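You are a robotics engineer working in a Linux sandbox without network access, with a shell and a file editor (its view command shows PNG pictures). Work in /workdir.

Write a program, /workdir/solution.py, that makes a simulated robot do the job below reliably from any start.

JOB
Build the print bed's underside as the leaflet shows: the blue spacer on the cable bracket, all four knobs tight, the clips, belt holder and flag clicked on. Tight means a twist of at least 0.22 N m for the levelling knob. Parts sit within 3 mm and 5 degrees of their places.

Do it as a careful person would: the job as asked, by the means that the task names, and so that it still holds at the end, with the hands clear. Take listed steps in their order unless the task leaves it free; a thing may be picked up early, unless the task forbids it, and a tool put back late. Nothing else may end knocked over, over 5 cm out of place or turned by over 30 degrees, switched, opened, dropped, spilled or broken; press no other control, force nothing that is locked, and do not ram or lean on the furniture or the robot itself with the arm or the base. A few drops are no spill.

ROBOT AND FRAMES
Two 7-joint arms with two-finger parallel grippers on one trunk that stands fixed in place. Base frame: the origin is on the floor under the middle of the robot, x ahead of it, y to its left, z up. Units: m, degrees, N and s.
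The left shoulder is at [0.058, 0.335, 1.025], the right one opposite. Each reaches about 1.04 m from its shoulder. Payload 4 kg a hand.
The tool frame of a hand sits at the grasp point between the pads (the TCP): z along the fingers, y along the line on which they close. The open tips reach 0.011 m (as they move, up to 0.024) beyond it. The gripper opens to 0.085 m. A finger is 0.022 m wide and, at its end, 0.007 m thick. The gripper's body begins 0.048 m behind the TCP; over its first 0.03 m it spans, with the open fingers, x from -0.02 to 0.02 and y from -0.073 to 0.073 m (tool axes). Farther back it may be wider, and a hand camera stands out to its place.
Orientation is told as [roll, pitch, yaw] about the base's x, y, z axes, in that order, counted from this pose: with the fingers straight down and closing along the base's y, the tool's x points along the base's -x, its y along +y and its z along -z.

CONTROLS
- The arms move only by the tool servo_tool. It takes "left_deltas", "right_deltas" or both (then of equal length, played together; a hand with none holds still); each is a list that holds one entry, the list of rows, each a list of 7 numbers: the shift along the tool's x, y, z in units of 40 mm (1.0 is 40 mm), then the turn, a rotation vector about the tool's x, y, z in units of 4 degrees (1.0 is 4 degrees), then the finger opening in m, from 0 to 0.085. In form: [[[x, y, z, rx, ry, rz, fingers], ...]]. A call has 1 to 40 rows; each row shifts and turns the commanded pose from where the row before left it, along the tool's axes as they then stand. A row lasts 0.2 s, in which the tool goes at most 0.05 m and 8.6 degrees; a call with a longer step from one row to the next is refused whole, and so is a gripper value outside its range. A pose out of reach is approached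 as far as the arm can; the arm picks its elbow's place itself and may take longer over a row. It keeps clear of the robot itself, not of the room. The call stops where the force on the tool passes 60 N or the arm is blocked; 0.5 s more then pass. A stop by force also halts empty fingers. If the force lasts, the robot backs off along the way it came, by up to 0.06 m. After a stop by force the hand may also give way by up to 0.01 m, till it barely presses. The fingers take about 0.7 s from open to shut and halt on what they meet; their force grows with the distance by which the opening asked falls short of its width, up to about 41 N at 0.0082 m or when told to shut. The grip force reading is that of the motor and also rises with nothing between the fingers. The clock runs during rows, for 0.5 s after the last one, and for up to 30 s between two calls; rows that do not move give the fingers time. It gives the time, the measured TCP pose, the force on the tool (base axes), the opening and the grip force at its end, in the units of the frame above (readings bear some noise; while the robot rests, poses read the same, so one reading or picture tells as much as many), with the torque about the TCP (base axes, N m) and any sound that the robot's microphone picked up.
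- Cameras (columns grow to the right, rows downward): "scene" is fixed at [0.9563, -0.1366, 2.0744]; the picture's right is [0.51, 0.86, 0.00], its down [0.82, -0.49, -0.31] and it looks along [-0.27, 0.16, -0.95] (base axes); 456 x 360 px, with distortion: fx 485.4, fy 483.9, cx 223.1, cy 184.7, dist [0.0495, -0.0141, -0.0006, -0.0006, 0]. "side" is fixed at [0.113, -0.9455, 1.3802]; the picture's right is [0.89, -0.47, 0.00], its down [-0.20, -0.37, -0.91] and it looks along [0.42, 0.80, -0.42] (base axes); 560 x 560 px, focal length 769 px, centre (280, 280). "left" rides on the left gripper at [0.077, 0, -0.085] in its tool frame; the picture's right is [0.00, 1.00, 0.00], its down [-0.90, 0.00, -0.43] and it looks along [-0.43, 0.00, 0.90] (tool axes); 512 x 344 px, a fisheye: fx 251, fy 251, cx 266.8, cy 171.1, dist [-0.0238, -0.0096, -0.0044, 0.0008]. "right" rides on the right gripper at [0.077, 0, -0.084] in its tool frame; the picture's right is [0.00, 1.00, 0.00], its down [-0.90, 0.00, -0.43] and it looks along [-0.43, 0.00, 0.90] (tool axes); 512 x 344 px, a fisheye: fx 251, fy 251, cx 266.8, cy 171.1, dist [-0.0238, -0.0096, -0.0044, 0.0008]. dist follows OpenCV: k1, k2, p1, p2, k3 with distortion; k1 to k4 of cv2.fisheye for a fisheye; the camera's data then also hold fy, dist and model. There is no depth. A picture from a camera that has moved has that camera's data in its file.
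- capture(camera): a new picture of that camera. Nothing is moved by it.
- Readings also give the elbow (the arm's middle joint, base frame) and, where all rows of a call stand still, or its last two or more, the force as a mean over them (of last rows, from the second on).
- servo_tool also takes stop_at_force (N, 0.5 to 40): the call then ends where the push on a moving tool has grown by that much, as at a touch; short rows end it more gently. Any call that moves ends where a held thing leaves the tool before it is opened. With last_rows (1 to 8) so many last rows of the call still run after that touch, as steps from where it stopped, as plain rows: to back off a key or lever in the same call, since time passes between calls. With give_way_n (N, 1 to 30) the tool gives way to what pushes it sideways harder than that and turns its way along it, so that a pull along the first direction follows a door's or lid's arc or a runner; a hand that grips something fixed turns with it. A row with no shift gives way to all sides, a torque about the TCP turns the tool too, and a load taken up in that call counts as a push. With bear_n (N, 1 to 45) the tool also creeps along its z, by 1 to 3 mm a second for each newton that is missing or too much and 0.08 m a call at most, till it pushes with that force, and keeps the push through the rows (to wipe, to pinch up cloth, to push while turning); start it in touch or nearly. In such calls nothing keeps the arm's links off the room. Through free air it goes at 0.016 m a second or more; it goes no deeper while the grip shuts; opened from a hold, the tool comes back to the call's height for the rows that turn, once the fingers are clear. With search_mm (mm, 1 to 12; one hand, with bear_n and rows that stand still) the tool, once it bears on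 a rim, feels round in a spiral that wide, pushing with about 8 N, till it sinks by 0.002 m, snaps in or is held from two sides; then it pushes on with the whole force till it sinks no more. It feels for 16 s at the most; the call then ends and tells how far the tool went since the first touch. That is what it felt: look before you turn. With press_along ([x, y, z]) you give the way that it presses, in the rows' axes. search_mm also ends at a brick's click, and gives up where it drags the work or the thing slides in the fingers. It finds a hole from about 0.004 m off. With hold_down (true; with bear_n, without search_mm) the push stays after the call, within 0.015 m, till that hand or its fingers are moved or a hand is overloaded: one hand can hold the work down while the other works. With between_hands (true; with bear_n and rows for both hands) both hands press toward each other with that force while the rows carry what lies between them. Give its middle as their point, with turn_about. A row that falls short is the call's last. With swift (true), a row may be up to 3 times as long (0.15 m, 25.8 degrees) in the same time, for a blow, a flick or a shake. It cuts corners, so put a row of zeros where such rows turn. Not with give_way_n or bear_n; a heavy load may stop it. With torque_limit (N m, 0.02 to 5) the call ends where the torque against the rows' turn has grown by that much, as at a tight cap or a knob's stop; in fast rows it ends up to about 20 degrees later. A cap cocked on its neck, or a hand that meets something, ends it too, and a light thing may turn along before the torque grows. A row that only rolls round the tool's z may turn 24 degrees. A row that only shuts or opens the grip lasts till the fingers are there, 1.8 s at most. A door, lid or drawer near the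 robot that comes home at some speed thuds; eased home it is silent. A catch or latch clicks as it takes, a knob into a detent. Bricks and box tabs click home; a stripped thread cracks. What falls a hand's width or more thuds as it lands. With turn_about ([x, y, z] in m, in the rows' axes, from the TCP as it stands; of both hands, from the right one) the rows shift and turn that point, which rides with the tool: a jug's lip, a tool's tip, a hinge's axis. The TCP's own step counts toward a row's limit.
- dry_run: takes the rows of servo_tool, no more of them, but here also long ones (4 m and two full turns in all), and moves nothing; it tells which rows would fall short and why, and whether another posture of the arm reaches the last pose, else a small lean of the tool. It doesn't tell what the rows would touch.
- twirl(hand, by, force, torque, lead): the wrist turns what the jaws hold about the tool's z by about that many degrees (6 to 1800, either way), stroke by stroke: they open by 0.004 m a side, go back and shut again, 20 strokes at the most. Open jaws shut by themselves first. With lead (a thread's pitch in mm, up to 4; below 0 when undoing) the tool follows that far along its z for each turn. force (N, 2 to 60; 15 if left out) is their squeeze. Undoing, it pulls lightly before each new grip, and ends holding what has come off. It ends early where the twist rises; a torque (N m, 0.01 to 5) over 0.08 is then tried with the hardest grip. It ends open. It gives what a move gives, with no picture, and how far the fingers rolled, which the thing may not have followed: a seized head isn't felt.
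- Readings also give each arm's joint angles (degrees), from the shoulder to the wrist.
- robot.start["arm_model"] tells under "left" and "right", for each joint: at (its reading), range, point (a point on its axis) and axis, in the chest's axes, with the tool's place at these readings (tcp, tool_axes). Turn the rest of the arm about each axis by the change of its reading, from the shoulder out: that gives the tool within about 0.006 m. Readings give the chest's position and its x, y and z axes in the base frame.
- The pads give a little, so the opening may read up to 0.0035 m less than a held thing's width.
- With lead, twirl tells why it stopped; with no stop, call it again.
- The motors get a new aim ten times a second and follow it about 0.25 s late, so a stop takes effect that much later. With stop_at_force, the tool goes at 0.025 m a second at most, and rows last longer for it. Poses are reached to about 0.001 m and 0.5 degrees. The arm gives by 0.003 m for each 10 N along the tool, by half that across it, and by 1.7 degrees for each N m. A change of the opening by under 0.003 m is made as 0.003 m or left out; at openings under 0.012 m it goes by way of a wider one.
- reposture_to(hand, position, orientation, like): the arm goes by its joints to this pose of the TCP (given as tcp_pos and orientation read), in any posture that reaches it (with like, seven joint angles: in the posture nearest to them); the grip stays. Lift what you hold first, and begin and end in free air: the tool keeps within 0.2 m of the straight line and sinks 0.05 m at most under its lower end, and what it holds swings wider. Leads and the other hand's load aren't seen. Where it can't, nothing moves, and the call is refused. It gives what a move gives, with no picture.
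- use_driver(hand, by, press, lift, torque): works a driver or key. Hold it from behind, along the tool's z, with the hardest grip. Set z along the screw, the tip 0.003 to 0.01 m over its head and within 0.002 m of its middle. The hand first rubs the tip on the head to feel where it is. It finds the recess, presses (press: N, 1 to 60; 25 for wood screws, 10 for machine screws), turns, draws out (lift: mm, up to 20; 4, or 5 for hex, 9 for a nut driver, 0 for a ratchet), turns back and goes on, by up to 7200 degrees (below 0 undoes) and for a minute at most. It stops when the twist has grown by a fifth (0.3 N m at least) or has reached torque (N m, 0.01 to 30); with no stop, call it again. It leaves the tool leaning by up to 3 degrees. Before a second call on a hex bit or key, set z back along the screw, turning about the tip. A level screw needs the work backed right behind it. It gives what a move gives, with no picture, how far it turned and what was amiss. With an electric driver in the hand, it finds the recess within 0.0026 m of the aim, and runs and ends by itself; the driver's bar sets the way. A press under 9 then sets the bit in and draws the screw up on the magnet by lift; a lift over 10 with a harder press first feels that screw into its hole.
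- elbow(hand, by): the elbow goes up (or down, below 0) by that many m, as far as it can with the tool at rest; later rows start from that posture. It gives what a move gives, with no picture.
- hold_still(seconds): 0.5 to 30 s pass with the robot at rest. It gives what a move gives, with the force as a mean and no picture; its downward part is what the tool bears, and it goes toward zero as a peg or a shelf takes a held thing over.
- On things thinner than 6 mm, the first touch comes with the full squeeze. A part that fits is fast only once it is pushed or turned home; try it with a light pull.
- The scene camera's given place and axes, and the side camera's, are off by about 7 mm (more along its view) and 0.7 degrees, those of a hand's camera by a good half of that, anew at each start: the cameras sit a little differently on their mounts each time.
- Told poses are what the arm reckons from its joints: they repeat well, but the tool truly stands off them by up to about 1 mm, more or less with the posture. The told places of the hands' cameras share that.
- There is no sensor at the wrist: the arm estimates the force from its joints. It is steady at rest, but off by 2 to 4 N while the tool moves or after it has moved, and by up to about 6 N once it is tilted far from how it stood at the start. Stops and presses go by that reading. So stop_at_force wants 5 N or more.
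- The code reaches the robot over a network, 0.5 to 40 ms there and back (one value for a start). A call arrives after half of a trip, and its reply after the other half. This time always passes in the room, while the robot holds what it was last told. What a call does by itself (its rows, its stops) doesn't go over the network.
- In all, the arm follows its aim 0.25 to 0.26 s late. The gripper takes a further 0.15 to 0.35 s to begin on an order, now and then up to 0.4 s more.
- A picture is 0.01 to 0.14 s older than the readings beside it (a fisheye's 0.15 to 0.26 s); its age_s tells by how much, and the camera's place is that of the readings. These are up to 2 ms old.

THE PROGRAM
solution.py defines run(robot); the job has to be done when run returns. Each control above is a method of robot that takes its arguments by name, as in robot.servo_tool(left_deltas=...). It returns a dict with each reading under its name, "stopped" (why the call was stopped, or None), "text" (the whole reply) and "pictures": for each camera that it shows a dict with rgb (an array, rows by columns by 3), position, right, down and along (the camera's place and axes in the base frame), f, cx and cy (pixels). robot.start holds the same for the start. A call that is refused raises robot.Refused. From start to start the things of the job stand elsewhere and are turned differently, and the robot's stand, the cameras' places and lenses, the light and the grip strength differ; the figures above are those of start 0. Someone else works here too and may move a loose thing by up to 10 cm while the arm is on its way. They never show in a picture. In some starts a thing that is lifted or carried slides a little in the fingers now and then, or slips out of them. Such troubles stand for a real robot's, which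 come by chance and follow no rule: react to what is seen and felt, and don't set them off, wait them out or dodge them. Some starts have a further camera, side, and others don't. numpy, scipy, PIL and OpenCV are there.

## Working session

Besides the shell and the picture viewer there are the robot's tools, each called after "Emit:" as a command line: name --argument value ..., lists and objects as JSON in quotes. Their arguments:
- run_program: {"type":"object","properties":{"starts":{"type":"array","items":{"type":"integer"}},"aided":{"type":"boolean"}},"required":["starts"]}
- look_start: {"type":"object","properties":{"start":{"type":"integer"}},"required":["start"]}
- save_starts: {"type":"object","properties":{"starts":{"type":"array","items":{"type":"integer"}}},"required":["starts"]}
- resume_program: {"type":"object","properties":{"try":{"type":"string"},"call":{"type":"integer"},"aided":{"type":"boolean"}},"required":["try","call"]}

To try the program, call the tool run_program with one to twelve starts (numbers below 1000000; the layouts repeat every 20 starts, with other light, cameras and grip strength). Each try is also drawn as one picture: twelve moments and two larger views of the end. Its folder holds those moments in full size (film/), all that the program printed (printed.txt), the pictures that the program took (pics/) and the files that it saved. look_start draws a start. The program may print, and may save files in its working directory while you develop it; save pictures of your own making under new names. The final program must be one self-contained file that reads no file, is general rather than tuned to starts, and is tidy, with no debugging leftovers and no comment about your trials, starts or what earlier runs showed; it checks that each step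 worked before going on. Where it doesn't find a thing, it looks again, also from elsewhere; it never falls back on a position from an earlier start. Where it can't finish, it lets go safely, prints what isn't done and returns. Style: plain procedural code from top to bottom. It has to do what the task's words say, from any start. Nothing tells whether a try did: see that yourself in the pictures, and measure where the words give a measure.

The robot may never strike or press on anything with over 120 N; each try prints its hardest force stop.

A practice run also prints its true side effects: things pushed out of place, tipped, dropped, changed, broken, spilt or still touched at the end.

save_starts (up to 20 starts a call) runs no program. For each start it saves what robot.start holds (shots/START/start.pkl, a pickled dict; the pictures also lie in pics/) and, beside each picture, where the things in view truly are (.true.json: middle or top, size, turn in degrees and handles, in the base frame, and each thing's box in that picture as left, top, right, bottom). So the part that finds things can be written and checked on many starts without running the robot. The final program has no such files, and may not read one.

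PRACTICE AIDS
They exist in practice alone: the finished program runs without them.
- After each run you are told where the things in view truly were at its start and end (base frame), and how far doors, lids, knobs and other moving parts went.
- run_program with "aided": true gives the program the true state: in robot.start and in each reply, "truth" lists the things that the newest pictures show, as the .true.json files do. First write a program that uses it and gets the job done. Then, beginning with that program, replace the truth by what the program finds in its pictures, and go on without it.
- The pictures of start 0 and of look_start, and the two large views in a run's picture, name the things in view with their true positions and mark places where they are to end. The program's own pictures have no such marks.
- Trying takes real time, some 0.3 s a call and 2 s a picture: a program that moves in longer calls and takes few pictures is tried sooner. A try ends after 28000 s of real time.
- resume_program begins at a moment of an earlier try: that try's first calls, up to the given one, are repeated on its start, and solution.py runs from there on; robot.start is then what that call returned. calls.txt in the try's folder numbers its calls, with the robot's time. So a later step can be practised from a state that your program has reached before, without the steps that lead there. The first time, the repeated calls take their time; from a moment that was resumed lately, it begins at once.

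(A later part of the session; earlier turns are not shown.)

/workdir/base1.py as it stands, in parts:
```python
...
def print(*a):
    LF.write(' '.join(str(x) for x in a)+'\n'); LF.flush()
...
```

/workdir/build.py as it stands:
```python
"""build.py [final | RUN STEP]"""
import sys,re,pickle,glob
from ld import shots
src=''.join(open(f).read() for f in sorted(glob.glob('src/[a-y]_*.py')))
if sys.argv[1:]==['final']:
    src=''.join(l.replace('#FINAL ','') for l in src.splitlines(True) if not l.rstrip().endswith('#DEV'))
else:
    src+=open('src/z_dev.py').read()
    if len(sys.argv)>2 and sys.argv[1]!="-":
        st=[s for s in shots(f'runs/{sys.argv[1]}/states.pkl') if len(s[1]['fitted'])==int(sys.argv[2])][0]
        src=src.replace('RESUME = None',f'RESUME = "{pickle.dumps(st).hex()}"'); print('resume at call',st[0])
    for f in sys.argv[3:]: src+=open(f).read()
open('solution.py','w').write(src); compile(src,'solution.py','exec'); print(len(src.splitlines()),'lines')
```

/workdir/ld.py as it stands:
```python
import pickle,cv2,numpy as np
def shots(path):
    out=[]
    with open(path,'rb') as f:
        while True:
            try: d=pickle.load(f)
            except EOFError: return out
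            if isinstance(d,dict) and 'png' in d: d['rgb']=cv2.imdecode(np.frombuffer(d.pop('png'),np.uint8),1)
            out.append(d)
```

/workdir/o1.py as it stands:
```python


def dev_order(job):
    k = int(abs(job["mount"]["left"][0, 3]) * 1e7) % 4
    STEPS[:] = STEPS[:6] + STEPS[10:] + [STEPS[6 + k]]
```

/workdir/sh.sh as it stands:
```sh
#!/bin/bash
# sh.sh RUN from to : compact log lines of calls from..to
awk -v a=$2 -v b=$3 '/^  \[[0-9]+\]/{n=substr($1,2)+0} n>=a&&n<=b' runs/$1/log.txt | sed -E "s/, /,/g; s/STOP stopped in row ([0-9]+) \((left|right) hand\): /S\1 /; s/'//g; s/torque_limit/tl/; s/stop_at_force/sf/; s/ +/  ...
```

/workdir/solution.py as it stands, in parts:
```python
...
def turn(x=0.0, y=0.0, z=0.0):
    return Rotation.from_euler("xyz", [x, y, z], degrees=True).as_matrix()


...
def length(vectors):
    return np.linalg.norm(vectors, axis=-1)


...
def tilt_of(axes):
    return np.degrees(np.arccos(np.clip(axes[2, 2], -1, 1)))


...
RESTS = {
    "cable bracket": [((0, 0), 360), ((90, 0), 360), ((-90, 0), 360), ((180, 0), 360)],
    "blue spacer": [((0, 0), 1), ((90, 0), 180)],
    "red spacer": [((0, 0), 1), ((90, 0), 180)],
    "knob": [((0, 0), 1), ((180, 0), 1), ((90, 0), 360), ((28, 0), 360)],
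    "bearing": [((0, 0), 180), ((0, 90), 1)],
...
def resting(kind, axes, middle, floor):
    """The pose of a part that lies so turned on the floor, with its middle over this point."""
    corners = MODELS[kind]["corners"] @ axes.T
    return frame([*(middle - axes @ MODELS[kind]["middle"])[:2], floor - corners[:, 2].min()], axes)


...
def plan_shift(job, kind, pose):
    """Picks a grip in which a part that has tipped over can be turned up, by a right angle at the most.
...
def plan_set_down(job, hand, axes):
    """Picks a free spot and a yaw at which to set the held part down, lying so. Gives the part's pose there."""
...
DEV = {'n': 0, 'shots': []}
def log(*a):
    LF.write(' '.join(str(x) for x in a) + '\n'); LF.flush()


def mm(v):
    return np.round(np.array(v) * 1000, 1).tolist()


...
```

```bash
cd /workdir && cat > lint.py <<'E'
import ast,builtins,symtable,sys,re
src=open(sys.argv[1] if len(sys.argv)>1 else 'solution.py').read()
top=symtable.symtable(src,'s','exec'); defined={s.get_name() for s in top.get_symbols() if s.is_assigned() or s.is_imported() or s.is_namespace()}|set(dir(builtins))
used=set()
def walk(t):
    for s in t.get_symbols():
        if s.is_referenced() and s.is_global():
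            used.add(s.get_name())
            if s.get_name() not in defined: print('undefined',s.get_name(),'in',t.get_name())
        if t.get_type()=='function' and s.is_local() and not s.is_referenced() and not s.is_free() and s.get_name() not in('_','.0'):
            kids=[c for c in t.get_children()]
            def deep(c): return any(x.get_name()==s.get_name() for x in c.get_symbols()) or any(deep(k) for k in c.get_children())
            if not any(deep(c) for c in kids): print('unused local',s.get_name(),'in',t.get_name())
    for c in t.get_children(): walk(c)
walk(top)
print('unused globals',sorted(s.get_name() for s in top.get_symbols() if (s.is_assigned() or s.is_imported()) and s.get_name() not in used and not s.is_referenced()))
print('long lines',[i+1 for i,l in enumerate(src.splitlines()) if len(l)>121 and '#DEV' not in l][:30])
E
python lint.py; cat > t6.py <<'E'
import os,time
os.chdir('tmp'); exec(open('../solution.py').read()); os.chdir('..')
from ld import shots
st=shots('runs/014_start1/states.pkl')
for n,kind in ((1,'blue spacer'),(2,'red spacer'),(6,'knob'),(6,'clip'),(6,'flag'),(6,'belt holder'),(6,'bearing'),(1,'cable bracket')):
    job=st[n][1]; job['free spots']=[np.array(p)/1000 for p in [(827,210,749),(777,225,749),(636,-72,749),(636,-136,749)]]
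    job['now']={'left_joint angles':[0]*7,'right_joint angles':[0]*7}
    c=[t for t in job['loose'] if t[0]==kind]
    at=c[0][1][:3,3] if c else np.array([.80,.23,.749]) if 'bracket' in kind else np.array([.636,-.1,.749])
    keep=job['loose']; job['loose']=[t for t in keep if length(t[1][:3,3]-at)>.04]
    for rest,_ in RESTS[kind][1:]:
        out=[]
        t=time.time()
        for yaw in (0,70,160,250):
            pose=resting(kind,turn(z=yaw)@turn(*rest),at,job['bed'][2,3])
            p=plan_shift(job,kind,pose)
            if 'hand' not in p: out.append('none'); continue
            job['held'],job['width']=(kind,p['held']),p['width']
            q=plan_set_down(job,p['hand'],p['turned'])
            out.append(f"{p['hand'][0]} c{p['cost']:.0f} w{p['width']*1000:.0f} ->t{tilt_of(q):.0f} {mm(q[:2,3])}")
        print(kind,rest,out,round((time.time()-t)/4,2))
    job['loose']=keep
E
python t6.py
```

```text
unused local curved in prism
unused local edge in make_model
unused local least in blobs
unused local labels in blobs
unused local stats in blobs
unused local placed in note_loose
unused local in_sight in note_loose
unused local bed in search_for
unused local places in search_for
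unused local point in forget
unused local half in hand_outline
unused local tip in hand_outline
unused local kind in neighbours
unused local pose in neighbours
unused local hands in plan_grip
unused local things in plan_grip
unused local higher in plan_grip
unused local best_twist in plan_grip
unused local middle in same_looks
unused local knob in arc
unused local names in dev_truth
unused local job in dev_order
unused globals ['SCREW_TOP', 'make_model', 'run']
long lines [1490, 1493, 1510]
blue spacer (90, 0) ['l c14 w16 ->t0 [827.0, 210.0]', 'l c46 w16 ->t90 [775.8, 231.8]', 'l c14 w16 ->t0 [827.0, 210.0]', 'l c46 w16 ->t90 [783.9, 225.0]'] 0.04
red spacer (90, 0) ['l c14 w16 ->t0 [777.0, 225.0]', 'l c14 w16 ->t0 [777.0, 225.0]', 'l c14 w16 ->t0 [777.0, 225.0]', 'l c14 w16 ->t0 [777.0, 225.0]'] 0.04
knob (180, 0) ['l c14 w35 ->t90 [774.3, 232.5]', 'l c14 w35 ->t90 [775.6, 232.9]', 'l c14 w35 ->t90 [775.6, 232.9]', 'l c14 w35 ->t90 [775.6, 232.9]'] 0.04
knob (90, 0) ['r c20 w35 ->t0 [636.0, -136.0]', 'l c46 w35 ->t90 [775.6, 232.9]', 'l c46 w16 ->t90 [783.9, 221.0]', 'l c14 w35 ->t0 [777.0, 225.0]'] 0.03
knob (28, 0) ['l c2 w35 ->t0 [777.0, 225.0]', 'l c2 w35 ->t0 [777.0, 225.0]', 'r c8 w35 ->t0 [777.0, 225.0]', 'l c2 w35 ->t0 [777.0, 225.0]'] 0.04
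clip (180, 0) ['l c14 w33 ->t90 [774.8, 237.5]', 'r c20 w33 ->t90 [644.2, -145.7]', 'l c14 w33 ->t90 [774.8, 237.5]', 'r c20 w33 ->t90 [644.2, -145.7]'] 0.04
clip (0, 90) ['l c52 w33 ->t90 [774.8, 237.5]', 'l c50 w25 ->t90 [788.0, 218.6]', 'l c14 w33 ->t0 [777.0, 225.0]', 'r c20 w33 ->t0 [636.0, -136.0]'] 0.04
clip (90, 0) ['r c20 w12 ->t0 [636.0, -136.0]', 'l c50 w12 ->t90 [774.8, 237.5]', 'l c50 w25 ->t90 [788.0, 218.6]', 'l c14 w12 ->t0 [777.0, 225.0]'] 0.04
flag (0, 90) ['l c46 w26 ->t90 [638.3, -148.8]', 'l c14 w20 ->t0 [636.0, -136.0]', 'l c14 w20 ->t0 [636.0, -136.0]', 'r c20 w20 ->t0 [636.0, -136.0]'] 0.04
flag (90, 0) ['r c20 w15 ->t0 [636.0, -136.0]', 'l c46 w26 ->t90 [642.5, -147.3]', 'l c14 w15 ->t0 [636.0, -136.0]', 'l c14 w15 ->t0 [636.0, -136.0]'] 0.04
belt holder (180, 0) ['l c14 w30 ->t90 [627.3, -77.0]', 'l c14 w30 ->t90 [626.6, -75.4]', 'l c14 w30 ->t90 [627.3, -77.0]', 'l c14 w30 ->t90 [626.6, -75.4]'] 0.04
belt holder (90, 0) ['r c20 w30 ->t0 [636.0, -72.0]', 'l c46 w30 ->t90 [631.0, -80.7]', 'l c14 w30 ->t0 [636.0, -72.0]', 'l c14 w30 ->t0 [636.0, -72.0]'] 0.04
belt holder (0, 90) ['l c46 w20 ->t90 [643.7, -78.5]', 'l c14 w16 ->t0 [636.0, -72.0]', 'l c14 w16 ->t0 [636.0, -72.0]', 'r c20 w16 ->t0 [636.0, -72.0]'] 0.04
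bearing (0, 90) ['l c14 w19 ->t0 [777.0, 225.0]', 'l c14 w19 ->t0 [777.0, 225.0]', 'l c14 w19 ->t0 [777.0, 225.0]', 'l c14 w19 ->t0 [777.0, 225.0]'] 0.05
cable bracket (90, 0) ['l c46 w18 ->t90 [782.9, 242.3]', 'l c46 w52 ->t90 [780.5, 207.1]', 'l c46 w18 ->t90 [792.6, 234.5]', 'l c46 w52 ->t90 [785.8, 241.0]'] 0.03
cable bracket (-90, 0) ['l c46 w18 ->t90 [776.6, 206.7]', 'l c46 w52 ->t90 [785.8, 209.0]', 'r c20 w52 ->t0 [651.0, -130.5]', 'l c46 w52 ->t90 [760.0, 231.6]'] 0.03
cable bracket (180, 0) ['l c46 w20 ->t180 [774.2, 240.8]', 'l c39 w52 ->t90 [810.0, 216.6]', 'r c20 w52 ->t90 [629.4, -153.0]', 'l c46 w52 ->t180 [790.9, 233.0]'] 0.03
```

Emit:
run_program --starts '[0,1,2,3,4,5,6,7]' --aided true

```text
start 0: the program ran to its end; ended at 455 s after 276 calls; force stops 0; side effects: none; picture: runs/015_start0/film.png
truly, at the start (base frame, m): cable bracket middle [0.827, 0.209, 0.758], turned -180.0 degrees; short bed spacer middle [0.777, 0.225, 0.756], turned -90.0 degrees; long bed spacer middle [0.73, 0.225, 0.758], turned -90.0 degrees; long bed spacer middle [0.683, 0.225, 0.758], turned -90.0 degrees; long bed spacer middle [0.636, 0.225, 0.758], turned -90.0 degrees; bed carriage middle [0.715, 0.363, 0.767], turned -90.0 degrees; linear bearing middle [0.769, -0.213, 0.76], turned -90.0 degrees; linear bearing middle [0.769, -0.273, 0.76], turned -90.0 degrees; linear bearing middle [0.701, -0.273, 0.76], turned -90.0 degrees; levelling knob middle [0.771, -0.073, 0.757], turned -90.0 degrees; levelling knob middle [0.771, -0.143, 0.757], turned -90.0 degrees; levelling knob middle [0.701, -0.073, 0.757], turned -90.0 degrees; levelling knob middle [0.701, -0.143, 0.757], turned -90.0 degrees; bearing clip middle [0.637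, -0.202, 0.762], turned -90.0 degrees; bearing clip middle [0.637, -0.272, 0.762], turned -90.0 degrees; bearing clip middle [0.701, -0.212, 0.762], turned -90.0 degrees
truly, at the end (base frame, m): cable bracket middle [0.781, 0.15, 0.758], turned -90.0 degrees; short bed spacer middle [0.765, 0.15, 0.764], turned -29.0 degrees; long bed spacer middle [0.614, 0.0, 0.762], turned -103.0 degrees; long bed spacer middle [0.615, 0.15, 0.762], turned -89.0 degrees; long bed spacer middle [0.764, 0.0, 0.762], turned -100.0 degrees; bed carriage middle [0.69, 0.076, 0.777], turned -90.0 degrees; linear bearing middle [0.664, 0.113, 0.786], turned -90.0 degrees; linear bearing middle [0.769, -0.273, 0.76], turned -90.0 degrees; linear bearing middle [0.716, 0.114, 0.786], turned -90.0 degrees; levelling knob middle [0.771, -0.073, 0.757], turned -90.0 degrees; levelling knob middle [0.771, -0.143, 0.757], turned -90.0 degrees; levelling knob middle [0.701, -0.073, 0.757], turned -90.0 degrees; levelling knob middle [0.701, -0.143, 0.757], turned -90.0 degrees; bearing clip middle [0.637, -0.202, 0.762], turned -90.0 degrees; bearing clip middle [0.637, -0.272, 0.762], turned -90.0 degrees; bearing clip middle [0.701, -0.212, 0.762], turned -90.0 degrees
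cable bracket: it isn't home; trying again
carriage: it isn't home; trying again
Stopped: the bearing can't be taken
Not fitted: bearing, clip, clip, clip, belt holder, flag, knob

start 1: the program ran to its end; ended at 982 s after 528 calls; force stops 0; side effects: none; picture: runs/015_start1/film.png
truly, at the start (base frame, m): cable bracket middle [0.827, 0.209, 0.758], turned -180.0 degrees; short bed spacer middle [0.777, 0.225, 0.756], turned -90.0 degrees; long bed spacer middle [0.73, 0.225, 0.758], turned -90.0 degrees; long bed spacer middle [0.683, 0.225, 0.758], turned -90.0 degrees; long bed spacer middle [0.636, 0.225, 0.758], turned -90.0 degrees; bed carriage middle [0.715, 0.363, 0.767], turned -90.0 degrees; linear bearing middle [0.769, -0.213, 0.76], turned -90.0 degrees; linear bearing middle [0.769, -0.273, 0.76], turned -90.0 degrees; linear bearing middle [0.701, -0.273, 0.76], turned -90.0 degrees; levelling knob middle [0.771, -0.073, 0.757], turned -90.0 degrees; levelling knob middle [0.771, -0.143, 0.757], turned -90.0 degrees; levelling knob middle [0.701, -0.073, 0.757], turned -90.0 degrees; levelling knob middle [0.701, -0.143, 0.757], turned -90.0 degrees; bearing clip middle [0.637, -0.202, 0.762], turned -90.0 degrees; bearing clip middle [0.637, -0.272, 0.762], turned -90.0 degrees; bearing clip middle [0.701, -0.212, 0.762], turned -90.0 degrees
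truly, at the end (base frame, m): cable bracket middle [0.784, 0.146, 0.758], turned -92.0 degrees; short bed spacer middle [0.768, 0.147, 0.764], turned -92.0 degrees; long bed spacer middle [0.615, -0.001, 0.762], turned -109.0 degrees; long bed spacer middle [0.618, 0.149, 0.762], turned -93.0 degrees; long bed spacer middle [0.766, -0.003, 0.762], turned -108.0 degrees; bed carriage middle [0.691, 0.073, 0.777], turned -91.0 degrees; linear bearing middle [0.666, 0.11, 0.786], turned -91.0 degrees; linear bearing middle [0.691, 0.036, 0.786], turned -91.0 degrees; linear bearing middle [0.717, 0.108, 0.786], turned -91.0 degrees; levelling knob middle [0.772, -0.075, 0.757], turned -90.0 degrees; levelling knob middle [0.772, -0.145, 0.757], turned -90.0 degrees; levelling knob middle [0.702, -0.075, 0.757], turned -90.0 degrees; levelling knob middle [0.615, -0.001, 0.783], turned -164.0 degrees; bearing clip middle [0.665, 0.11, 0.788], turned -91.0 degrees; bearing clip middle [0.717, 0.109, 0.788], turned -91.0 degrees; bearing clip middle [0.69, 0.036, 0.788], turned -91.0 degrees
bearing: it isn't home; trying again
All parts are fitted.

start 2: the program ran to its end; ended at 843 s after 419 calls; force stops 1, the hardest at 60 N; side effects: none; picture: runs/015_start2/film.png
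truly, at the start (base frame, m): cable bracket middle [0.827, 0.209, 0.758], turned -180.0 degrees; short bed spacer middle [0.777, 0.225, 0.756], turned -90.0 degrees; long bed spacer middle [0.73, 0.225, 0.758], turned -90.0 degrees; long bed spacer middle [0.683, 0.225, 0.758], turned -90.0 degrees; long bed spacer middle [0.636, 0.225, 0.758], turned -90.0 degrees; bed carriage middle [0.715, 0.363, 0.767], turned -90.0 degrees; linear bearing middle [0.769, -0.213, 0.76], turned -90.0 degrees; linear bearing middle [0.769, -0.273, 0.76], turned -90.0 degrees; linear bearing middle [0.701, -0.273, 0.76], turned -90.0 degrees; levelling knob middle [0.771, -0.073, 0.757], turned -90.0 degrees; levelling knob middle [0.771, -0.143, 0.757], turned -90.0 degrees; levelling knob middle [0.701, -0.073, 0.757], turned -90.0 degrees; levelling knob middle [0.701, -0.143, 0.757], turned -90.0 degrees; bearing clip middle [0.637, -0.202, 0.762], turned -90.0 degrees; bearing clip middle [0.637, -0.272, 0.762], turned -90.0 degrees; bearing clip middle [0.701, -0.212, 0.762], turned -90.0 degrees
truly, at the end (base frame, m): cable bracket middle [0.78, 0.148, 0.758], turned -94.0 degrees; short bed spacer middle [0.764, 0.15, 0.764], turned -94.0 degrees; long bed spacer middle [0.613, -0.001, 0.762], turned -102.0 degrees; long bed spacer middle [0.614, 0.15, 0.762], turned -92.0 degrees; long bed spacer middle [0.764, 0.0, 0.762], turned -119.0 degrees; bed carriage middle [0.688, 0.103, 0.759], turned -89.0 degrees; linear bearing middle [0.714, 0.14, 0.768], turned -89.0 degrees; linear bearing middle [0.661, 0.141, 0.768], turned -89.0 degrees; linear bearing middle [0.688, 0.067, 0.768], turned -90.0 degrees; levelling knob middle [0.769, -0.073, 0.757], turned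 -90.0 degrees; levelling knob middle [0.769, -0.143, 0.757], turned -90.0 degrees; levelling knob middle [0.699, -0.073, 0.757], turned -90.0 degrees; levelling knob middle [0.699, -0.143, 0.757], turned -90.0 degrees; bearing clip middle [0.713, 0.141, 0.77], turned -89.0 degrees; bearing clip middle [0.661, 0.14, 0.77], turned -89.0 degrees; bearing clip middle [0.688, 0.066, 0.77], turned -89.0 degrees
belt holder: it doesn't go into its place; trying again
belt holder: it doesn't go into its place; trying again
belt holder: the hand didn't get where it was to go; trying again
belt holder: the bed isn't where it was; trying again
belt holder: the bed isn't where it was; trying again
belt holder: the bed isn't where it was; trying again
belt holder: the bed isn't where it was; trying again
belt holder: the bed isn't where it was; trying again
Stopped: the belt holder couldn't be fitted
Not fitted: belt holder, flag, knob

start 3: the program ran to its end; ended at 352 s after 203 calls; force stops 0; side effects: none; picture: runs/015_start3/film.png
truly, at the start (base frame, m): cable bracket middle [0.827, 0.209, 0.758], turned -180.0 degrees; short bed spacer middle [0.777, 0.225, 0.756], turned -90.0 degrees; long bed spacer middle [0.73, 0.225, 0.758], turned -90.0 degrees; long bed spacer middle [0.683, 0.225, 0.758], turned -90.0 degrees; long bed spacer middle [0.636, 0.225, 0.758], turned -90.0 degrees; bed carriage middle [0.715, 0.363, 0.767], turned -90.0 degrees; linear bearing middle [0.769, -0.213, 0.76], turned -90.0 degrees; linear bearing middle [0.769, -0.273, 0.76], turned -90.0 degrees; linear bearing middle [0.701, -0.273, 0.76], turned -90.0 degrees; levelling knob middle [0.771, -0.073, 0.757], turned -90.0 degrees; levelling knob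 middle [0.771, -0.143, 0.757], turned -90.0 degrees; levelling knob middle [0.701, -0.073, 0.757], turned -90.0 degrees; levelling knob middle [0.701, -0.143, 0.757], turned -90.0 degrees; bearing clip middle [0.637, -0.202, 0.762], turned -90.0 degrees; bearing clip middle [0.637, -0.272, 0.762], turned -90.0 degrees; bearing clip middle [0.701, -0.212, 0.762], turned -90.0 degrees
truly, at the end (base frame, m): cable bracket middle [0.782, 0.149, 0.758], turned -91.0 degrees; short bed spacer middle [0.766, 0.149, 0.764], turned 55.0 degrees; long bed spacer middle [0.615, -0.001, 0.762], turned -104.0 degrees; long bed spacer middle [0.616, 0.149, 0.762], turned 29.0 degrees; long bed spacer middle [0.765, -0.001, 0.762], turned -109.0 degrees; bed carriage middle [0.69, 0.074, 0.777], turned -90.0 degrees; linear bearing middle [0.769, -0.213, 0.76], turned -90.0 degrees; linear bearing middle [0.769, -0.273, 0.76], turned -90.0 degrees; linear bearing middle [0.716, 0.111, 0.786], turned -91.0 degrees; levelling knob middle [0.771, -0.073, 0.757], turned -90.0 degrees; levelling knob middle [0.771, -0.143, 0.757], turned -90.0 degrees; levelling knob middle [0.701, -0.073, 0.757], turned -90.0 degrees; levelling knob middle [0.701, -0.143, 0.757], turned -90.0 degrees; bearing clip middle [0.637, -0.202, 0.762], turned -90.0 degrees; bearing clip middle [0.637, -0.272, 0.762], turned -90.0 degrees; bearing clip middle [0.701, -0.212, 0.762], turned -90.0 degrees
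red spacer: it isn't home; trying again
Stopped: the bearing can't be taken
Not fitted: bearing, bearing, clip, clip, clip, belt holder, flag, knob

start 4: the program ran to its end; ended at 441 s after 256 calls; force stops 0; side effects: none; picture: runs/015_start4/film.png
truly, at the start (base frame, m): cable bracket middle [0.827, 0.209, 0.758], turned -180.0 degrees; short bed spacer middle [0.777, 0.225, 0.756], turned -90.0 degrees; long bed spacer middle [0.73, 0.225, 0.758], turned -90.0 degrees; long bed spacer middle [0.683, 0.225, 0.758], turned -90.0 degrees; long bed spacer middle [0.636, 0.225, 0.758], turned -90.0 degrees; bed carriage middle [0.715, 0.363, 0.767], turned -90.0 degrees; linear bearing middle [0.769, -0.213, 0.76], turned -90.0 degrees; linear bearing middle [0.769, -0.273, 0.76], turned -90.0 degrees; linear bearing middle [0.701, -0.273, 0.76], turned -90.0 degrees; levelling knob middle [0.771, -0.073, 0.757], turned -90.0 degrees; levelling knob middle [0.771, -0.143, 0.757], turned -90.0 degrees; levelling knob middle [0.701, -0.073, 0.757], turned -90.0 degrees; levelling knob middle [0.701, -0.143, 0.757], turned -90.0 degrees; bearing clip middle [0.637, -0.202, 0.762], turned -90.0 degrees; bearing clip middle [0.637, -0.272, 0.762], turned -90.0 degrees; bearing clip middle [0.701, -0.212, 0.762], turned -90.0 degrees
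truly, at the end (base frame, m): cable bracket middle [0.781, 0.149, 0.758], turned -90.0 degrees; short bed spacer middle [0.766, 0.149, 0.764], turned -89.0 degrees; long bed spacer middle [0.615, 0.0, 0.762], turned -103.0 degrees; long bed spacer middle [0.616, 0.15, 0.762], turned -85.0 degrees; long bed spacer middle [0.765, -0.001, 0.762], turned -104.0 degrees; bed carriage middle [0.691, 0.074, 0.777], turned -90.0 degrees; linear bearing middle [0.718, 0.111, 0.786], turned -90.0 degrees; linear bearing middle [0.734, -0.03, 0.758], turned -89.0 degrees; linear bearing middle [0.665, 0.111, 0.786], turned -90.0 degrees; levelling knob middle [0.771, -0.073, 0.757], turned -90.0 degrees; levelling knob middle [0.771, -0.143, 0.757], turned -90.0 degrees; levelling knob middle [0.701, -0.073, 0.757], turned -90.0 degrees; levelling knob middle [0.701, -0.143, 0.757], turned -90.0 degrees; bearing clip middle [0.637, -0.202, 0.762], turned -90.0 degrees; bearing clip middle [0.637, -0.272, 0.762], turned -90.0 degrees; bearing clip middle [0.701, -0.212, 0.762], turned -90.0 degrees
cable bracket: the fingers didn't get hold of it; trying again
bearing: it slipped out of the fingers; trying again
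Stopped: the bearing can't be taken
Not fitted: bearing, clip, clip, clip, belt holder, flag, knob

start 5: the program ran to its end; ended at 636 s after 333 calls; force stops 0; side effects: none; picture: runs/015_start5/film.png
truly, at the start (base frame, m): cable bracket middle [0.827, 0.209, 0.758], turned -180.0 degrees; short bed spacer middle [0.777, 0.225, 0.756], turned -90.0 degrees; long bed spacer middle [0.73, 0.225, 0.758], turned -90.0 degrees; long bed spacer middle [0.683, 0.225, 0.758], turned -90.0 degrees; long bed spacer middle [0.636, 0.225, 0.758], turned -90.0 degrees; bed carriage middle [0.715, 0.363, 0.767], turned -90.0 degrees; linear bearing middle [0.769, -0.213, 0.76], turned -90.0 degrees; linear bearing middle [0.769, -0.273, 0.76], turned -90.0 degrees; linear bearing middle [0.701, -0.273, 0.76], turned -90.0 degrees; levelling knob middle [0.771, -0.073, 0.757], turned -90.0 degrees; levelling knob middle [0.771, -0.143, 0.757], turned -90.0 degrees; levelling knob middle [0.701, -0.073, 0.757], turned -90.0 degrees; levelling knob middle [0.701, -0.143, 0.757], turned -90.0 degrees; bearing clip middle [0.637, -0.202, 0.762], turned -90.0 degrees; bearing clip middle [0.637, -0.272, 0.762], turned -90.0 degrees; bearing clip middle [0.701, -0.212, 0.762], turned -90.0 degrees
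truly, at the end (base frame, m): cable bracket middle [0.783, 0.148, 0.758], turned -92.0 degrees; short bed spacer middle [0.767, 0.149, 0.764], turned -91.0 degrees; long bed spacer middle [0.618, 0.151, 0.762], turned 31.0 degrees; long bed spacer middle [0.615, 0.0, 0.762], turned -102.0 degrees; long bed spacer middle [0.765, -0.001, 0.762], turned -101.0 degrees; bed carriage middle [0.692, 0.075, 0.777], turned -91.0 degrees; linear bearing middle [0.718, 0.112, 0.786], turned -91.0 degrees; linear bearing middle [0.666, 0.113, 0.786], turned -91.0 degrees; linear bearing middle [0.691, 0.038, 0.786], turned -91.0 degrees; levelling knob middle [0.772, -0.073, 0.757], turned -90.0 degrees; levelling knob middle [0.772, -0.143, 0.757], turned -90.0 degrees; levelling knob middle [0.615, 0.001, 0.783], turned -49.0 degrees; levelling knob middle [0.702, -0.143, 0.757], turned -90.0 degrees; bearing clip middle [0.666, 0.112, 0.788], turned -91.0 degrees; bearing clip middle [0.718, 0.111, 0.788], turned -91.0 degrees; bearing clip middle [0.691, 0.038, 0.788], turned -91.0 degrees
red spacer: it isn't home; trying again
carriage: the fingers met something on the way down; trying again
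carriage: the fingers met something on the way down; trying again
All parts are fitted.

start 6: the program ran to its end; ended at 1185 s after 535 calls; force stops 0; side effects: none; picture: runs/015_start6/film.png
truly, at the start (base frame, m): cable bracket middle [0.827, 0.209, 0.758], turned -180.0 degrees; short bed spacer middle [0.777, 0.225, 0.756], turned -90.0 degrees; long bed spacer middle [0.73, 0.225, 0.758], turned -90.0 degrees; long bed spacer middle [0.683, 0.225, 0.758], turned -90.0 degrees; long bed spacer middle [0.636, 0.225, 0.758], turned -90.0 degrees; bed carriage middle [0.715, 0.363, 0.767], turned -90.0 degrees; linear bearing middle [0.769, -0.213, 0.76], turned -90.0 degrees; linear bearing middle [0.769, -0.273, 0.76], turned -90.0 degrees; linear bearing middle [0.701, -0.273, 0.76], turned -90.0 degrees; levelling knob middle [0.771, -0.073, 0.757], turned -90.0 degrees; levelling knob middle [0.771, -0.143, 0.757], turned -90.0 degrees; levelling knob middle [0.701, -0.073, 0.757], turned -90.0 degrees; levelling knob middle [0.701, -0.143, 0.757], turned -90.0 degrees; bearing clip middle [0.637, -0.202, 0.762], turned -90.0 degrees; bearing clip middle [0.637, -0.272, 0.762], turned -90.0 degrees; bearing clip middle [0.701, -0.212, 0.762], turned -90.0 degrees
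truly, at the end (base frame, m): cable bracket middle [0.776, 0.138, 0.758], turned -90.0 degrees; short bed spacer middle [0.76, 0.138, 0.764], turned -97.0 degrees; long bed spacer middle [0.608, -0.011, 0.762], turned -117.0 degrees; long bed spacer middle [0.61, 0.139, 0.762], turned -91.0 degrees; long bed spacer middle [0.758, -0.012, 0.762], turned -111.0 degrees; bed carriage middle [0.684, 0.063, 0.777], turned -91.0 degrees; linear bearing middle [0.711, 0.098, 0.786], turned -91.0 degrees; linear bearing middle [0.683, 0.025, 0.786], turned -90.0 degrees; linear bearing middle [0.659, 0.1, 0.786], turned -91.0 degrees; levelling knob middle [0.763, -0.084, 0.757], turned -91.0 degrees; levelling knob middle [0.763, -0.154, 0.757], turned -91.0 degrees; levelling knob middle [0.693, -0.084, 0.757], turned -91.0 degrees; levelling knob middle [0.692, -0.154, 0.757], turned -91.0 degrees; bearing clip middle [0.658, 0.1, 0.788], turned -91.0 degrees; bearing clip middle [0.71, 0.099, 0.788], turned -91.0 degrees; bearing clip middle [0.683, 0.026, 0.788], turned -90.0 degrees
belt holder: it doesn't go into its place; trying again
belt holder: it doesn't go into its place; trying again
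belt holder: it doesn't go into its place; trying again
belt holder: it doesn't go into its place; trying again
belt holder: it doesn't go into its place; trying again
belt holder: it doesn't go into its place; trying again
belt holder: it doesn't go into its place; trying again
belt holder: it doesn't go into its place; trying again
Stopped: the belt holder couldn't be fitted
Not fitted: belt holder, flag, knob

start 7: the program ran to its end; ended at 331 s after 190 calls; force stops 0; side effects: none; picture: runs/015_start7/film.png
truly, at the start (base frame, m): cable bracket middle [0.827, 0.209, 0.758], turned -180.0 degrees; short bed spacer middle [0.777, 0.225, 0.756], turned -90.0 degrees; long bed spacer middle [0.73, 0.225, 0.758], turned -90.0 degrees; long bed spacer middle [0.683, 0.225, 0.758], turned -90.0 degrees; long bed spacer middle [0.636, 0.225, 0.758], turned -90.0 degrees; bed carriage middle [0.715, 0.363, 0.767], turned -90.0 degrees; linear bearing middle [0.769, -0.213, 0.76], turned -90.0 degrees; linear bearing middle [0.769, -0.273, 0.76], turned -90.0 degrees; linear bearing middle [0.701, -0.273, 0.76], turned -90.0 degrees; levelling knob middle [0.771, -0.073, 0.757], turned -90.0 degrees; levelling knob middle [0.771, -0.143, 0.757], turned -90.0 degrees; levelling knob middle [0.701, -0.073, 0.757], turned -90.0 degrees; levelling knob middle [0.701, -0.143, 0.757], turned -90.0 degrees; bearing clip middle [0.637, -0.202, 0.762], turned -90.0 degrees; bearing clip middle [0.637, -0.272, 0.762], turned -90.0 degrees; bearing clip middle [0.701, -0.212, 0.762], turned -90.0 degrees
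truly, at the end (base frame, m): cable bracket middle [0.783, 0.148, 0.758], turned -92.0 degrees; short bed spacer middle [0.767, 0.148, 0.764], turned -89.0 degrees; long bed spacer middle [0.616, 0.0, 0.762], turned -120.0 degrees; long bed spacer middle [0.618, 0.15, 0.762], turned -91.0 degrees; long bed spacer middle [0.767, -0.001, 0.762], turned -106.0 degrees; bed carriage middle [0.693, 0.074, 0.777], turned -90.0 degrees; linear bearing middle [0.777, -0.213, 0.76], turned -87.0 degrees; linear bearing middle [0.77, -0.273, 0.76], turned -90.0 degrees; linear bearing middle [0.702, -0.273, 0.76], turned -90.0 degrees; levelling knob middle [0.773, -0.073, 0.757], turned -90.0 degrees; levelling knob middle [0.773, -0.143, 0.757], turned -90.0 degrees; levelling knob middle [0.703, -0.073, 0.757], turned -90.0 degrees; levelling knob middle [0.703, -0.143, 0.757], turned -90.0 degrees; bearing clip middle [0.638, -0.202, 0.762], turned -90.0 degrees; bearing clip middle [0.638, -0.272, 0.762], turned -90.0 degrees; bearing clip middle [0.702, -0.212, 0.762], turned -90.0 degrees
bearing: it slipped out of the fingers; trying again
Stopped: the bearing can't be taken
Not fitted: bearing, bearing, bearing, clip, clip, clip, belt holder, flag, knob
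```

```bash
cd /workdir
ls -la --time-style=full-iso runs/015_start*/log.txt runs/015_start0/solution.py | cut -c30-; cat > ev.sh <<'E'
#!/bin/bash
# ev.sh RUN fromstep tostep : the events of a run
awk -v a=$2 -v b=$3 '/^STEP/{n=$2} n>=a&&n<=b' runs/$1/log.txt | grep -vE "^  \[|   shot|     lift" | sed -E 's/ rpy / /g; s/, /,/g; s/np.float64//g; s/'"'"'//g; s/ +/ /g; s/-0\.0([],])/0\1/g; s/([0-9])\.0([],])/\1\2/g' | cut -c1-${4:-120}
E
chmod +x ev.sh; ./ev.sh 015_start2 5 5; ./sh.sh 015_start2 96 112 190
```

```text
5 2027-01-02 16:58:28.343090756 +0000 runs/015_start0/log.txt
9 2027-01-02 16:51:20.705623685 +0000 runs/015_start0/solution.py
9 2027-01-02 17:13:55.101395907 +0000 runs/015_start1/log.txt
7 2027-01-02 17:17:17.081710038 +0000 runs/015_start2/log.txt
5 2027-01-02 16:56:37.497091679 +0000 runs/015_start3/log.txt
6 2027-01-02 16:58:22.033095500 +0000 runs/015_start4/log.txt
0 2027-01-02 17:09:22.833119651 +0000 runs/015_start5/log.txt
7 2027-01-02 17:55:45.047250702 +0000 runs/015_start6/log.txt
5 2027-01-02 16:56:53.613566712 +0000 runs/015_start7/log.txt
STEP 5 carriage call 97 t 169.1
 seen [(carriage,[717.1,363.3,761.1],0,0,0.65)]
 plan left pitch 0 cost 0.9 take [717.1,363.3,790.5] [180,0,-0.2]
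 held 0.61 [0,0,0.1] [0,0.1,0.1]
 follow bed 0.67 [691,74.4,749.5] [0,0,-0.2]
 down 7 off [0.3,0.1,-0.2] entry 10.0
 home off [0.3,0.1,0.1] 
 follow bed 0.66 [690.5,74.4,749.4] [0,0,-0.2]
 check carriage 0.65 [0.7,-0.1,-0.2] [-0.1,-0.4,0]
 [96] t169.1 l 8 [614.7,-0.7,831.4] [-0.3,0.2,149.4] F [-0.3,0.7,-0.6] Tz 0.08 g 26.0 0.1 q7 -4 
 shot 97 left
 follow bed 0.83 [690.3,74.2,749.3] rpy [0.0,0.0,-0.2]
 lift 0.0 0.64 0.7 [-0.1,-0.1,0.1] rpy [0.1,-0.1,-0.5]
 lift 2.0 0.64 0.69 [0.4,-0.4,1.5] rpy [0.2,0.1,-0.5]
 lift 4.0 0.56 0.67 [0.6,-0.6,3.1] rpy [0.2,0.1,-0.5]
 lift 6.0 0.41 0.63 [0.4,-0.5,5.6] rpy [-0.0,0.1,-0.3]
 lift 8.0 0.37 0.56 [-0.0,-0.2,7.9] rpy [-0.1,-0.0,0.0]
 check red spacer 0.64 [-0.1,-0.1,0.1] rpy [0.1,-0.1,-0.5]
STEP 5 carriage call 97 t 169.1
 [98] t172.5 l 13 [715.5,364.2,889.5] [-0.1,0.2,-180.0] F [-0.2,0.0,0.0] Tz 0.09 g 85.3 0.1 q7 2 
 shot 99 left
 seen [(carriage,[717.1,363.3,761.1],0,0,0.65)]
 plan left pitch 0 cost 0.9 take [717.1,363.3,790.5] rpy [180.0,0.0,-0.2]
 [100] t174.5 l 6 [717.1,363.5,817.9] [0.0,0.0,-180.0] F [1.0,0.4,0.0] Tz -0.05 g 23.9 0.0 q7 2 
 [101] t176.4 l 7 {sf: 10} [717.2,363.5,790.4] [0.0,0.1,-180.0] F [-1.0,0.2,1.1] Tz 0.08 g 23.9 0.1 q7 2 
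 [102] t178.0 l 2 [717.1,363.5,790.5] [0.0,0.0,179.5] F [-3.0,-1.1,1.6] Tz 0.19 g 6.7 42.8 q7 2 
 [103] t182.5 l 20 [690.8,74.5,816.5] [0.0,0.0,179.5] F [-1.1,0.3,-1.2] Tz 0.07 g 6.7 43.1 q7 -22 
 shot 104 left
 held 0.61 [0.0,-0.0,0.1] rpy [-0.0,0.1,0.1]
 follow bed 0.67 [691.0,74.4,749.5] rpy [0.0,0.0,-0.2]
 [105] t183.7 l 2 [691.2,74.2,813.7] [0.0,0.0,179.5] F [-0.6,0.5,-2.3] Tz 0.05 g 6.7 42.3 q7 -22 
 [106] t184.4 l 1 [691.4,74.2,811.7] [0.0,0.0,179.5] F [-0.9,0.0,-1.6] Tz 0.08 g 6.7 42.8 q7 -22 
 [107] t185.7 l 4 {sf: 7} [691.4,74.4,800.7] [0.0,0.0,179.5] F [0.0,0.0,1.5] Tz 0.17 g 6.7 42.8 q7 -22 
 down 7 off [0.3,0.1,-0.2] entry 10.0
 home off [0.3,0.1,0.1] 
 [108] t187.1 l 2 [691.2,74.6,799.6] [0.0,0.0,-180.0] F [0.5,-0.5,0.7] Tz 0.08 g 17.2 0.1 q7 -22 
 [109] t189.8 l 11 [691.4,74.3,889.0] [0.0,0.0,-180.0] F [0.5,-1.7,-0.1] Tz 0.05 g 17.2 0.1 q7 -22 
 shot 110 left
 follow bed 0.66 [690.5,74.4,749.4] rpy [0.0,-0.0,-0.2]
 lift 0.0 0.65 0.78 [0.7,-0.1,-0.2] rpy [-0.1,-0.4,0.0]
 lift 2.0 0.65 0.78 [0.7,-0.1,0.1] rpy [-0.0,-0.4,0.0]
 lift 4.0 0.62 0.78 [0.7,-0.1,0.4] rpy [0.1,-0.6,0.0]
 lift 6.0 0.44 0.78 [0.5,-0.2,3.1] rpy [0.1,0.2,0.1]
 lift 8.0 0.38 0.77 [0.7,-0.4,5.6] rpy [0.1,0.8,0.1]
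 check carriage 0.65 [0.7,-0.1,-0.2] rpy [-0.1,-0.4,0.0]
STEP 6 bearing call 110 t 189.8
 [111] t195.5 l 22 [479.1,276.3,1023.5] [-0.2,-15.0,15.1] F [-0.6,-0.3,0.1] Tz 0.04 g 17.2 0.0 q7 140 
 [112] t198.9 r 14 [771.2,-224.4,833.7] [-0.1,27.7,-90.0] F [0.4,0.6,0.8] Tz -0.03 g 47.3 0.0 q7 92 
 shot 113 right
 seen [(bearing,[769.6,-212.8,748.4],0,0,(0.75))]
 plan right pitch 28 cost 43.9 take [769.6,-223.8,779.8] rpy [180.0,-28.0,90.1]
```

```bash
cd /workdir && ./ev.sh 015_start3 6 7 160 | head -50
```

```text
STEP 6 bearing call 119 t 196.6
 seen [(bearing,[701.1,-272.7,749.1],1,0,(0.61))]
 plan right pitch 28 cost 43.9 take [701.3,-283.8,780.5] [180,-28,91.4]
 held 0.74 [0.2,-0.1,0] [0,0,0]
 follow carriage 0.66 [690,74,771.3] [0,0,-0.2]
 down 7 off [0.1,0.1,-1.8] entry 6.0
 home off [0.1,0.2,-1.7] 
 follow carriage 0.69 [690,74.1,771.2] [0,0,-0.2]
 check bearing 0.7 [0,-0.3,0.2] [0.1,0,0]
STEP 7 bearing call 133 t 222.2
 seen []
 follow bed 0.65 [689.7,73.6,749] [0,0,-0.1]
 seen []
 follow bed 0.77 [689.3,73.1,748.9] [0,0,-0.1]
 seen [(bearing,[829.2,223.6,748.8],1,0,(0.66))]
 seen []
 follow bed 0.65 [689.6,73.6,749] [0,0,0]
 seen []
 follow bed 0.75 [689.2,73.5,748.7] [0,0,0]
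 seen [(bearing,[829.1,223.7,748.8],0,0,(0.66))]
 seen []
 follow bed 0.66 [689.7,73.6,749] [0,0,0]
 seen []
 follow bed 0.77 [689.3,73.5,748.7] [0,0,-0.1]
 seen [(bearing,[829.2,223.6,748.6],0,0,(0.67))]
 seen []
 follow bed 0.65 [689.5,73.5,748.9] [0,0,-0.1]
 seen []
 follow bed 0.77 [689.3,73.2,748.8] [0,0,0]
 seen [(bearing,[829.3,223.6,748.4],1,0,(0.67))]
 seen [(flag,[821.3,223.4,749.3],13,0,(0.46))]
 follow bed 0.66 [689.5,73.5,749] [0,0,0.1]
 seen []
 follow bed 0.76 [689.2,73.3,748.7] [0,0,-0.1]
 seen [(bearing,[829.2,223.7,748.8],2,0,(0.66))]
 seen []
 follow bed 0.66 [689.7,73.8,749] [0,0,0]
 seen []
 follow bed 0.77 [689.3,73.4,748.7] [0,0,0]
 seen [(bearing,[829.2,223.7,748.5],0,0,(0.69))]
 seen []
 follow bed 0.66 [689.7,73.5,748.9] [0,0,0]
 seen []
 follow bed 0.77 [689.4,73.4,748.7] [0,0,-0.1]
 seen [(bearing,[829.4,223.4,748.7],1,0,(0.66))]
 seen []
 follow bed 0.65 [689.6,73.5,748.9] [0,0,0]
 seen []
 follow bed 0.77 [689.9,73.2,749] [0,0,-0.1]
 seen [(bearing,[830,223.8,748.7],1,0,(0.68))]
```

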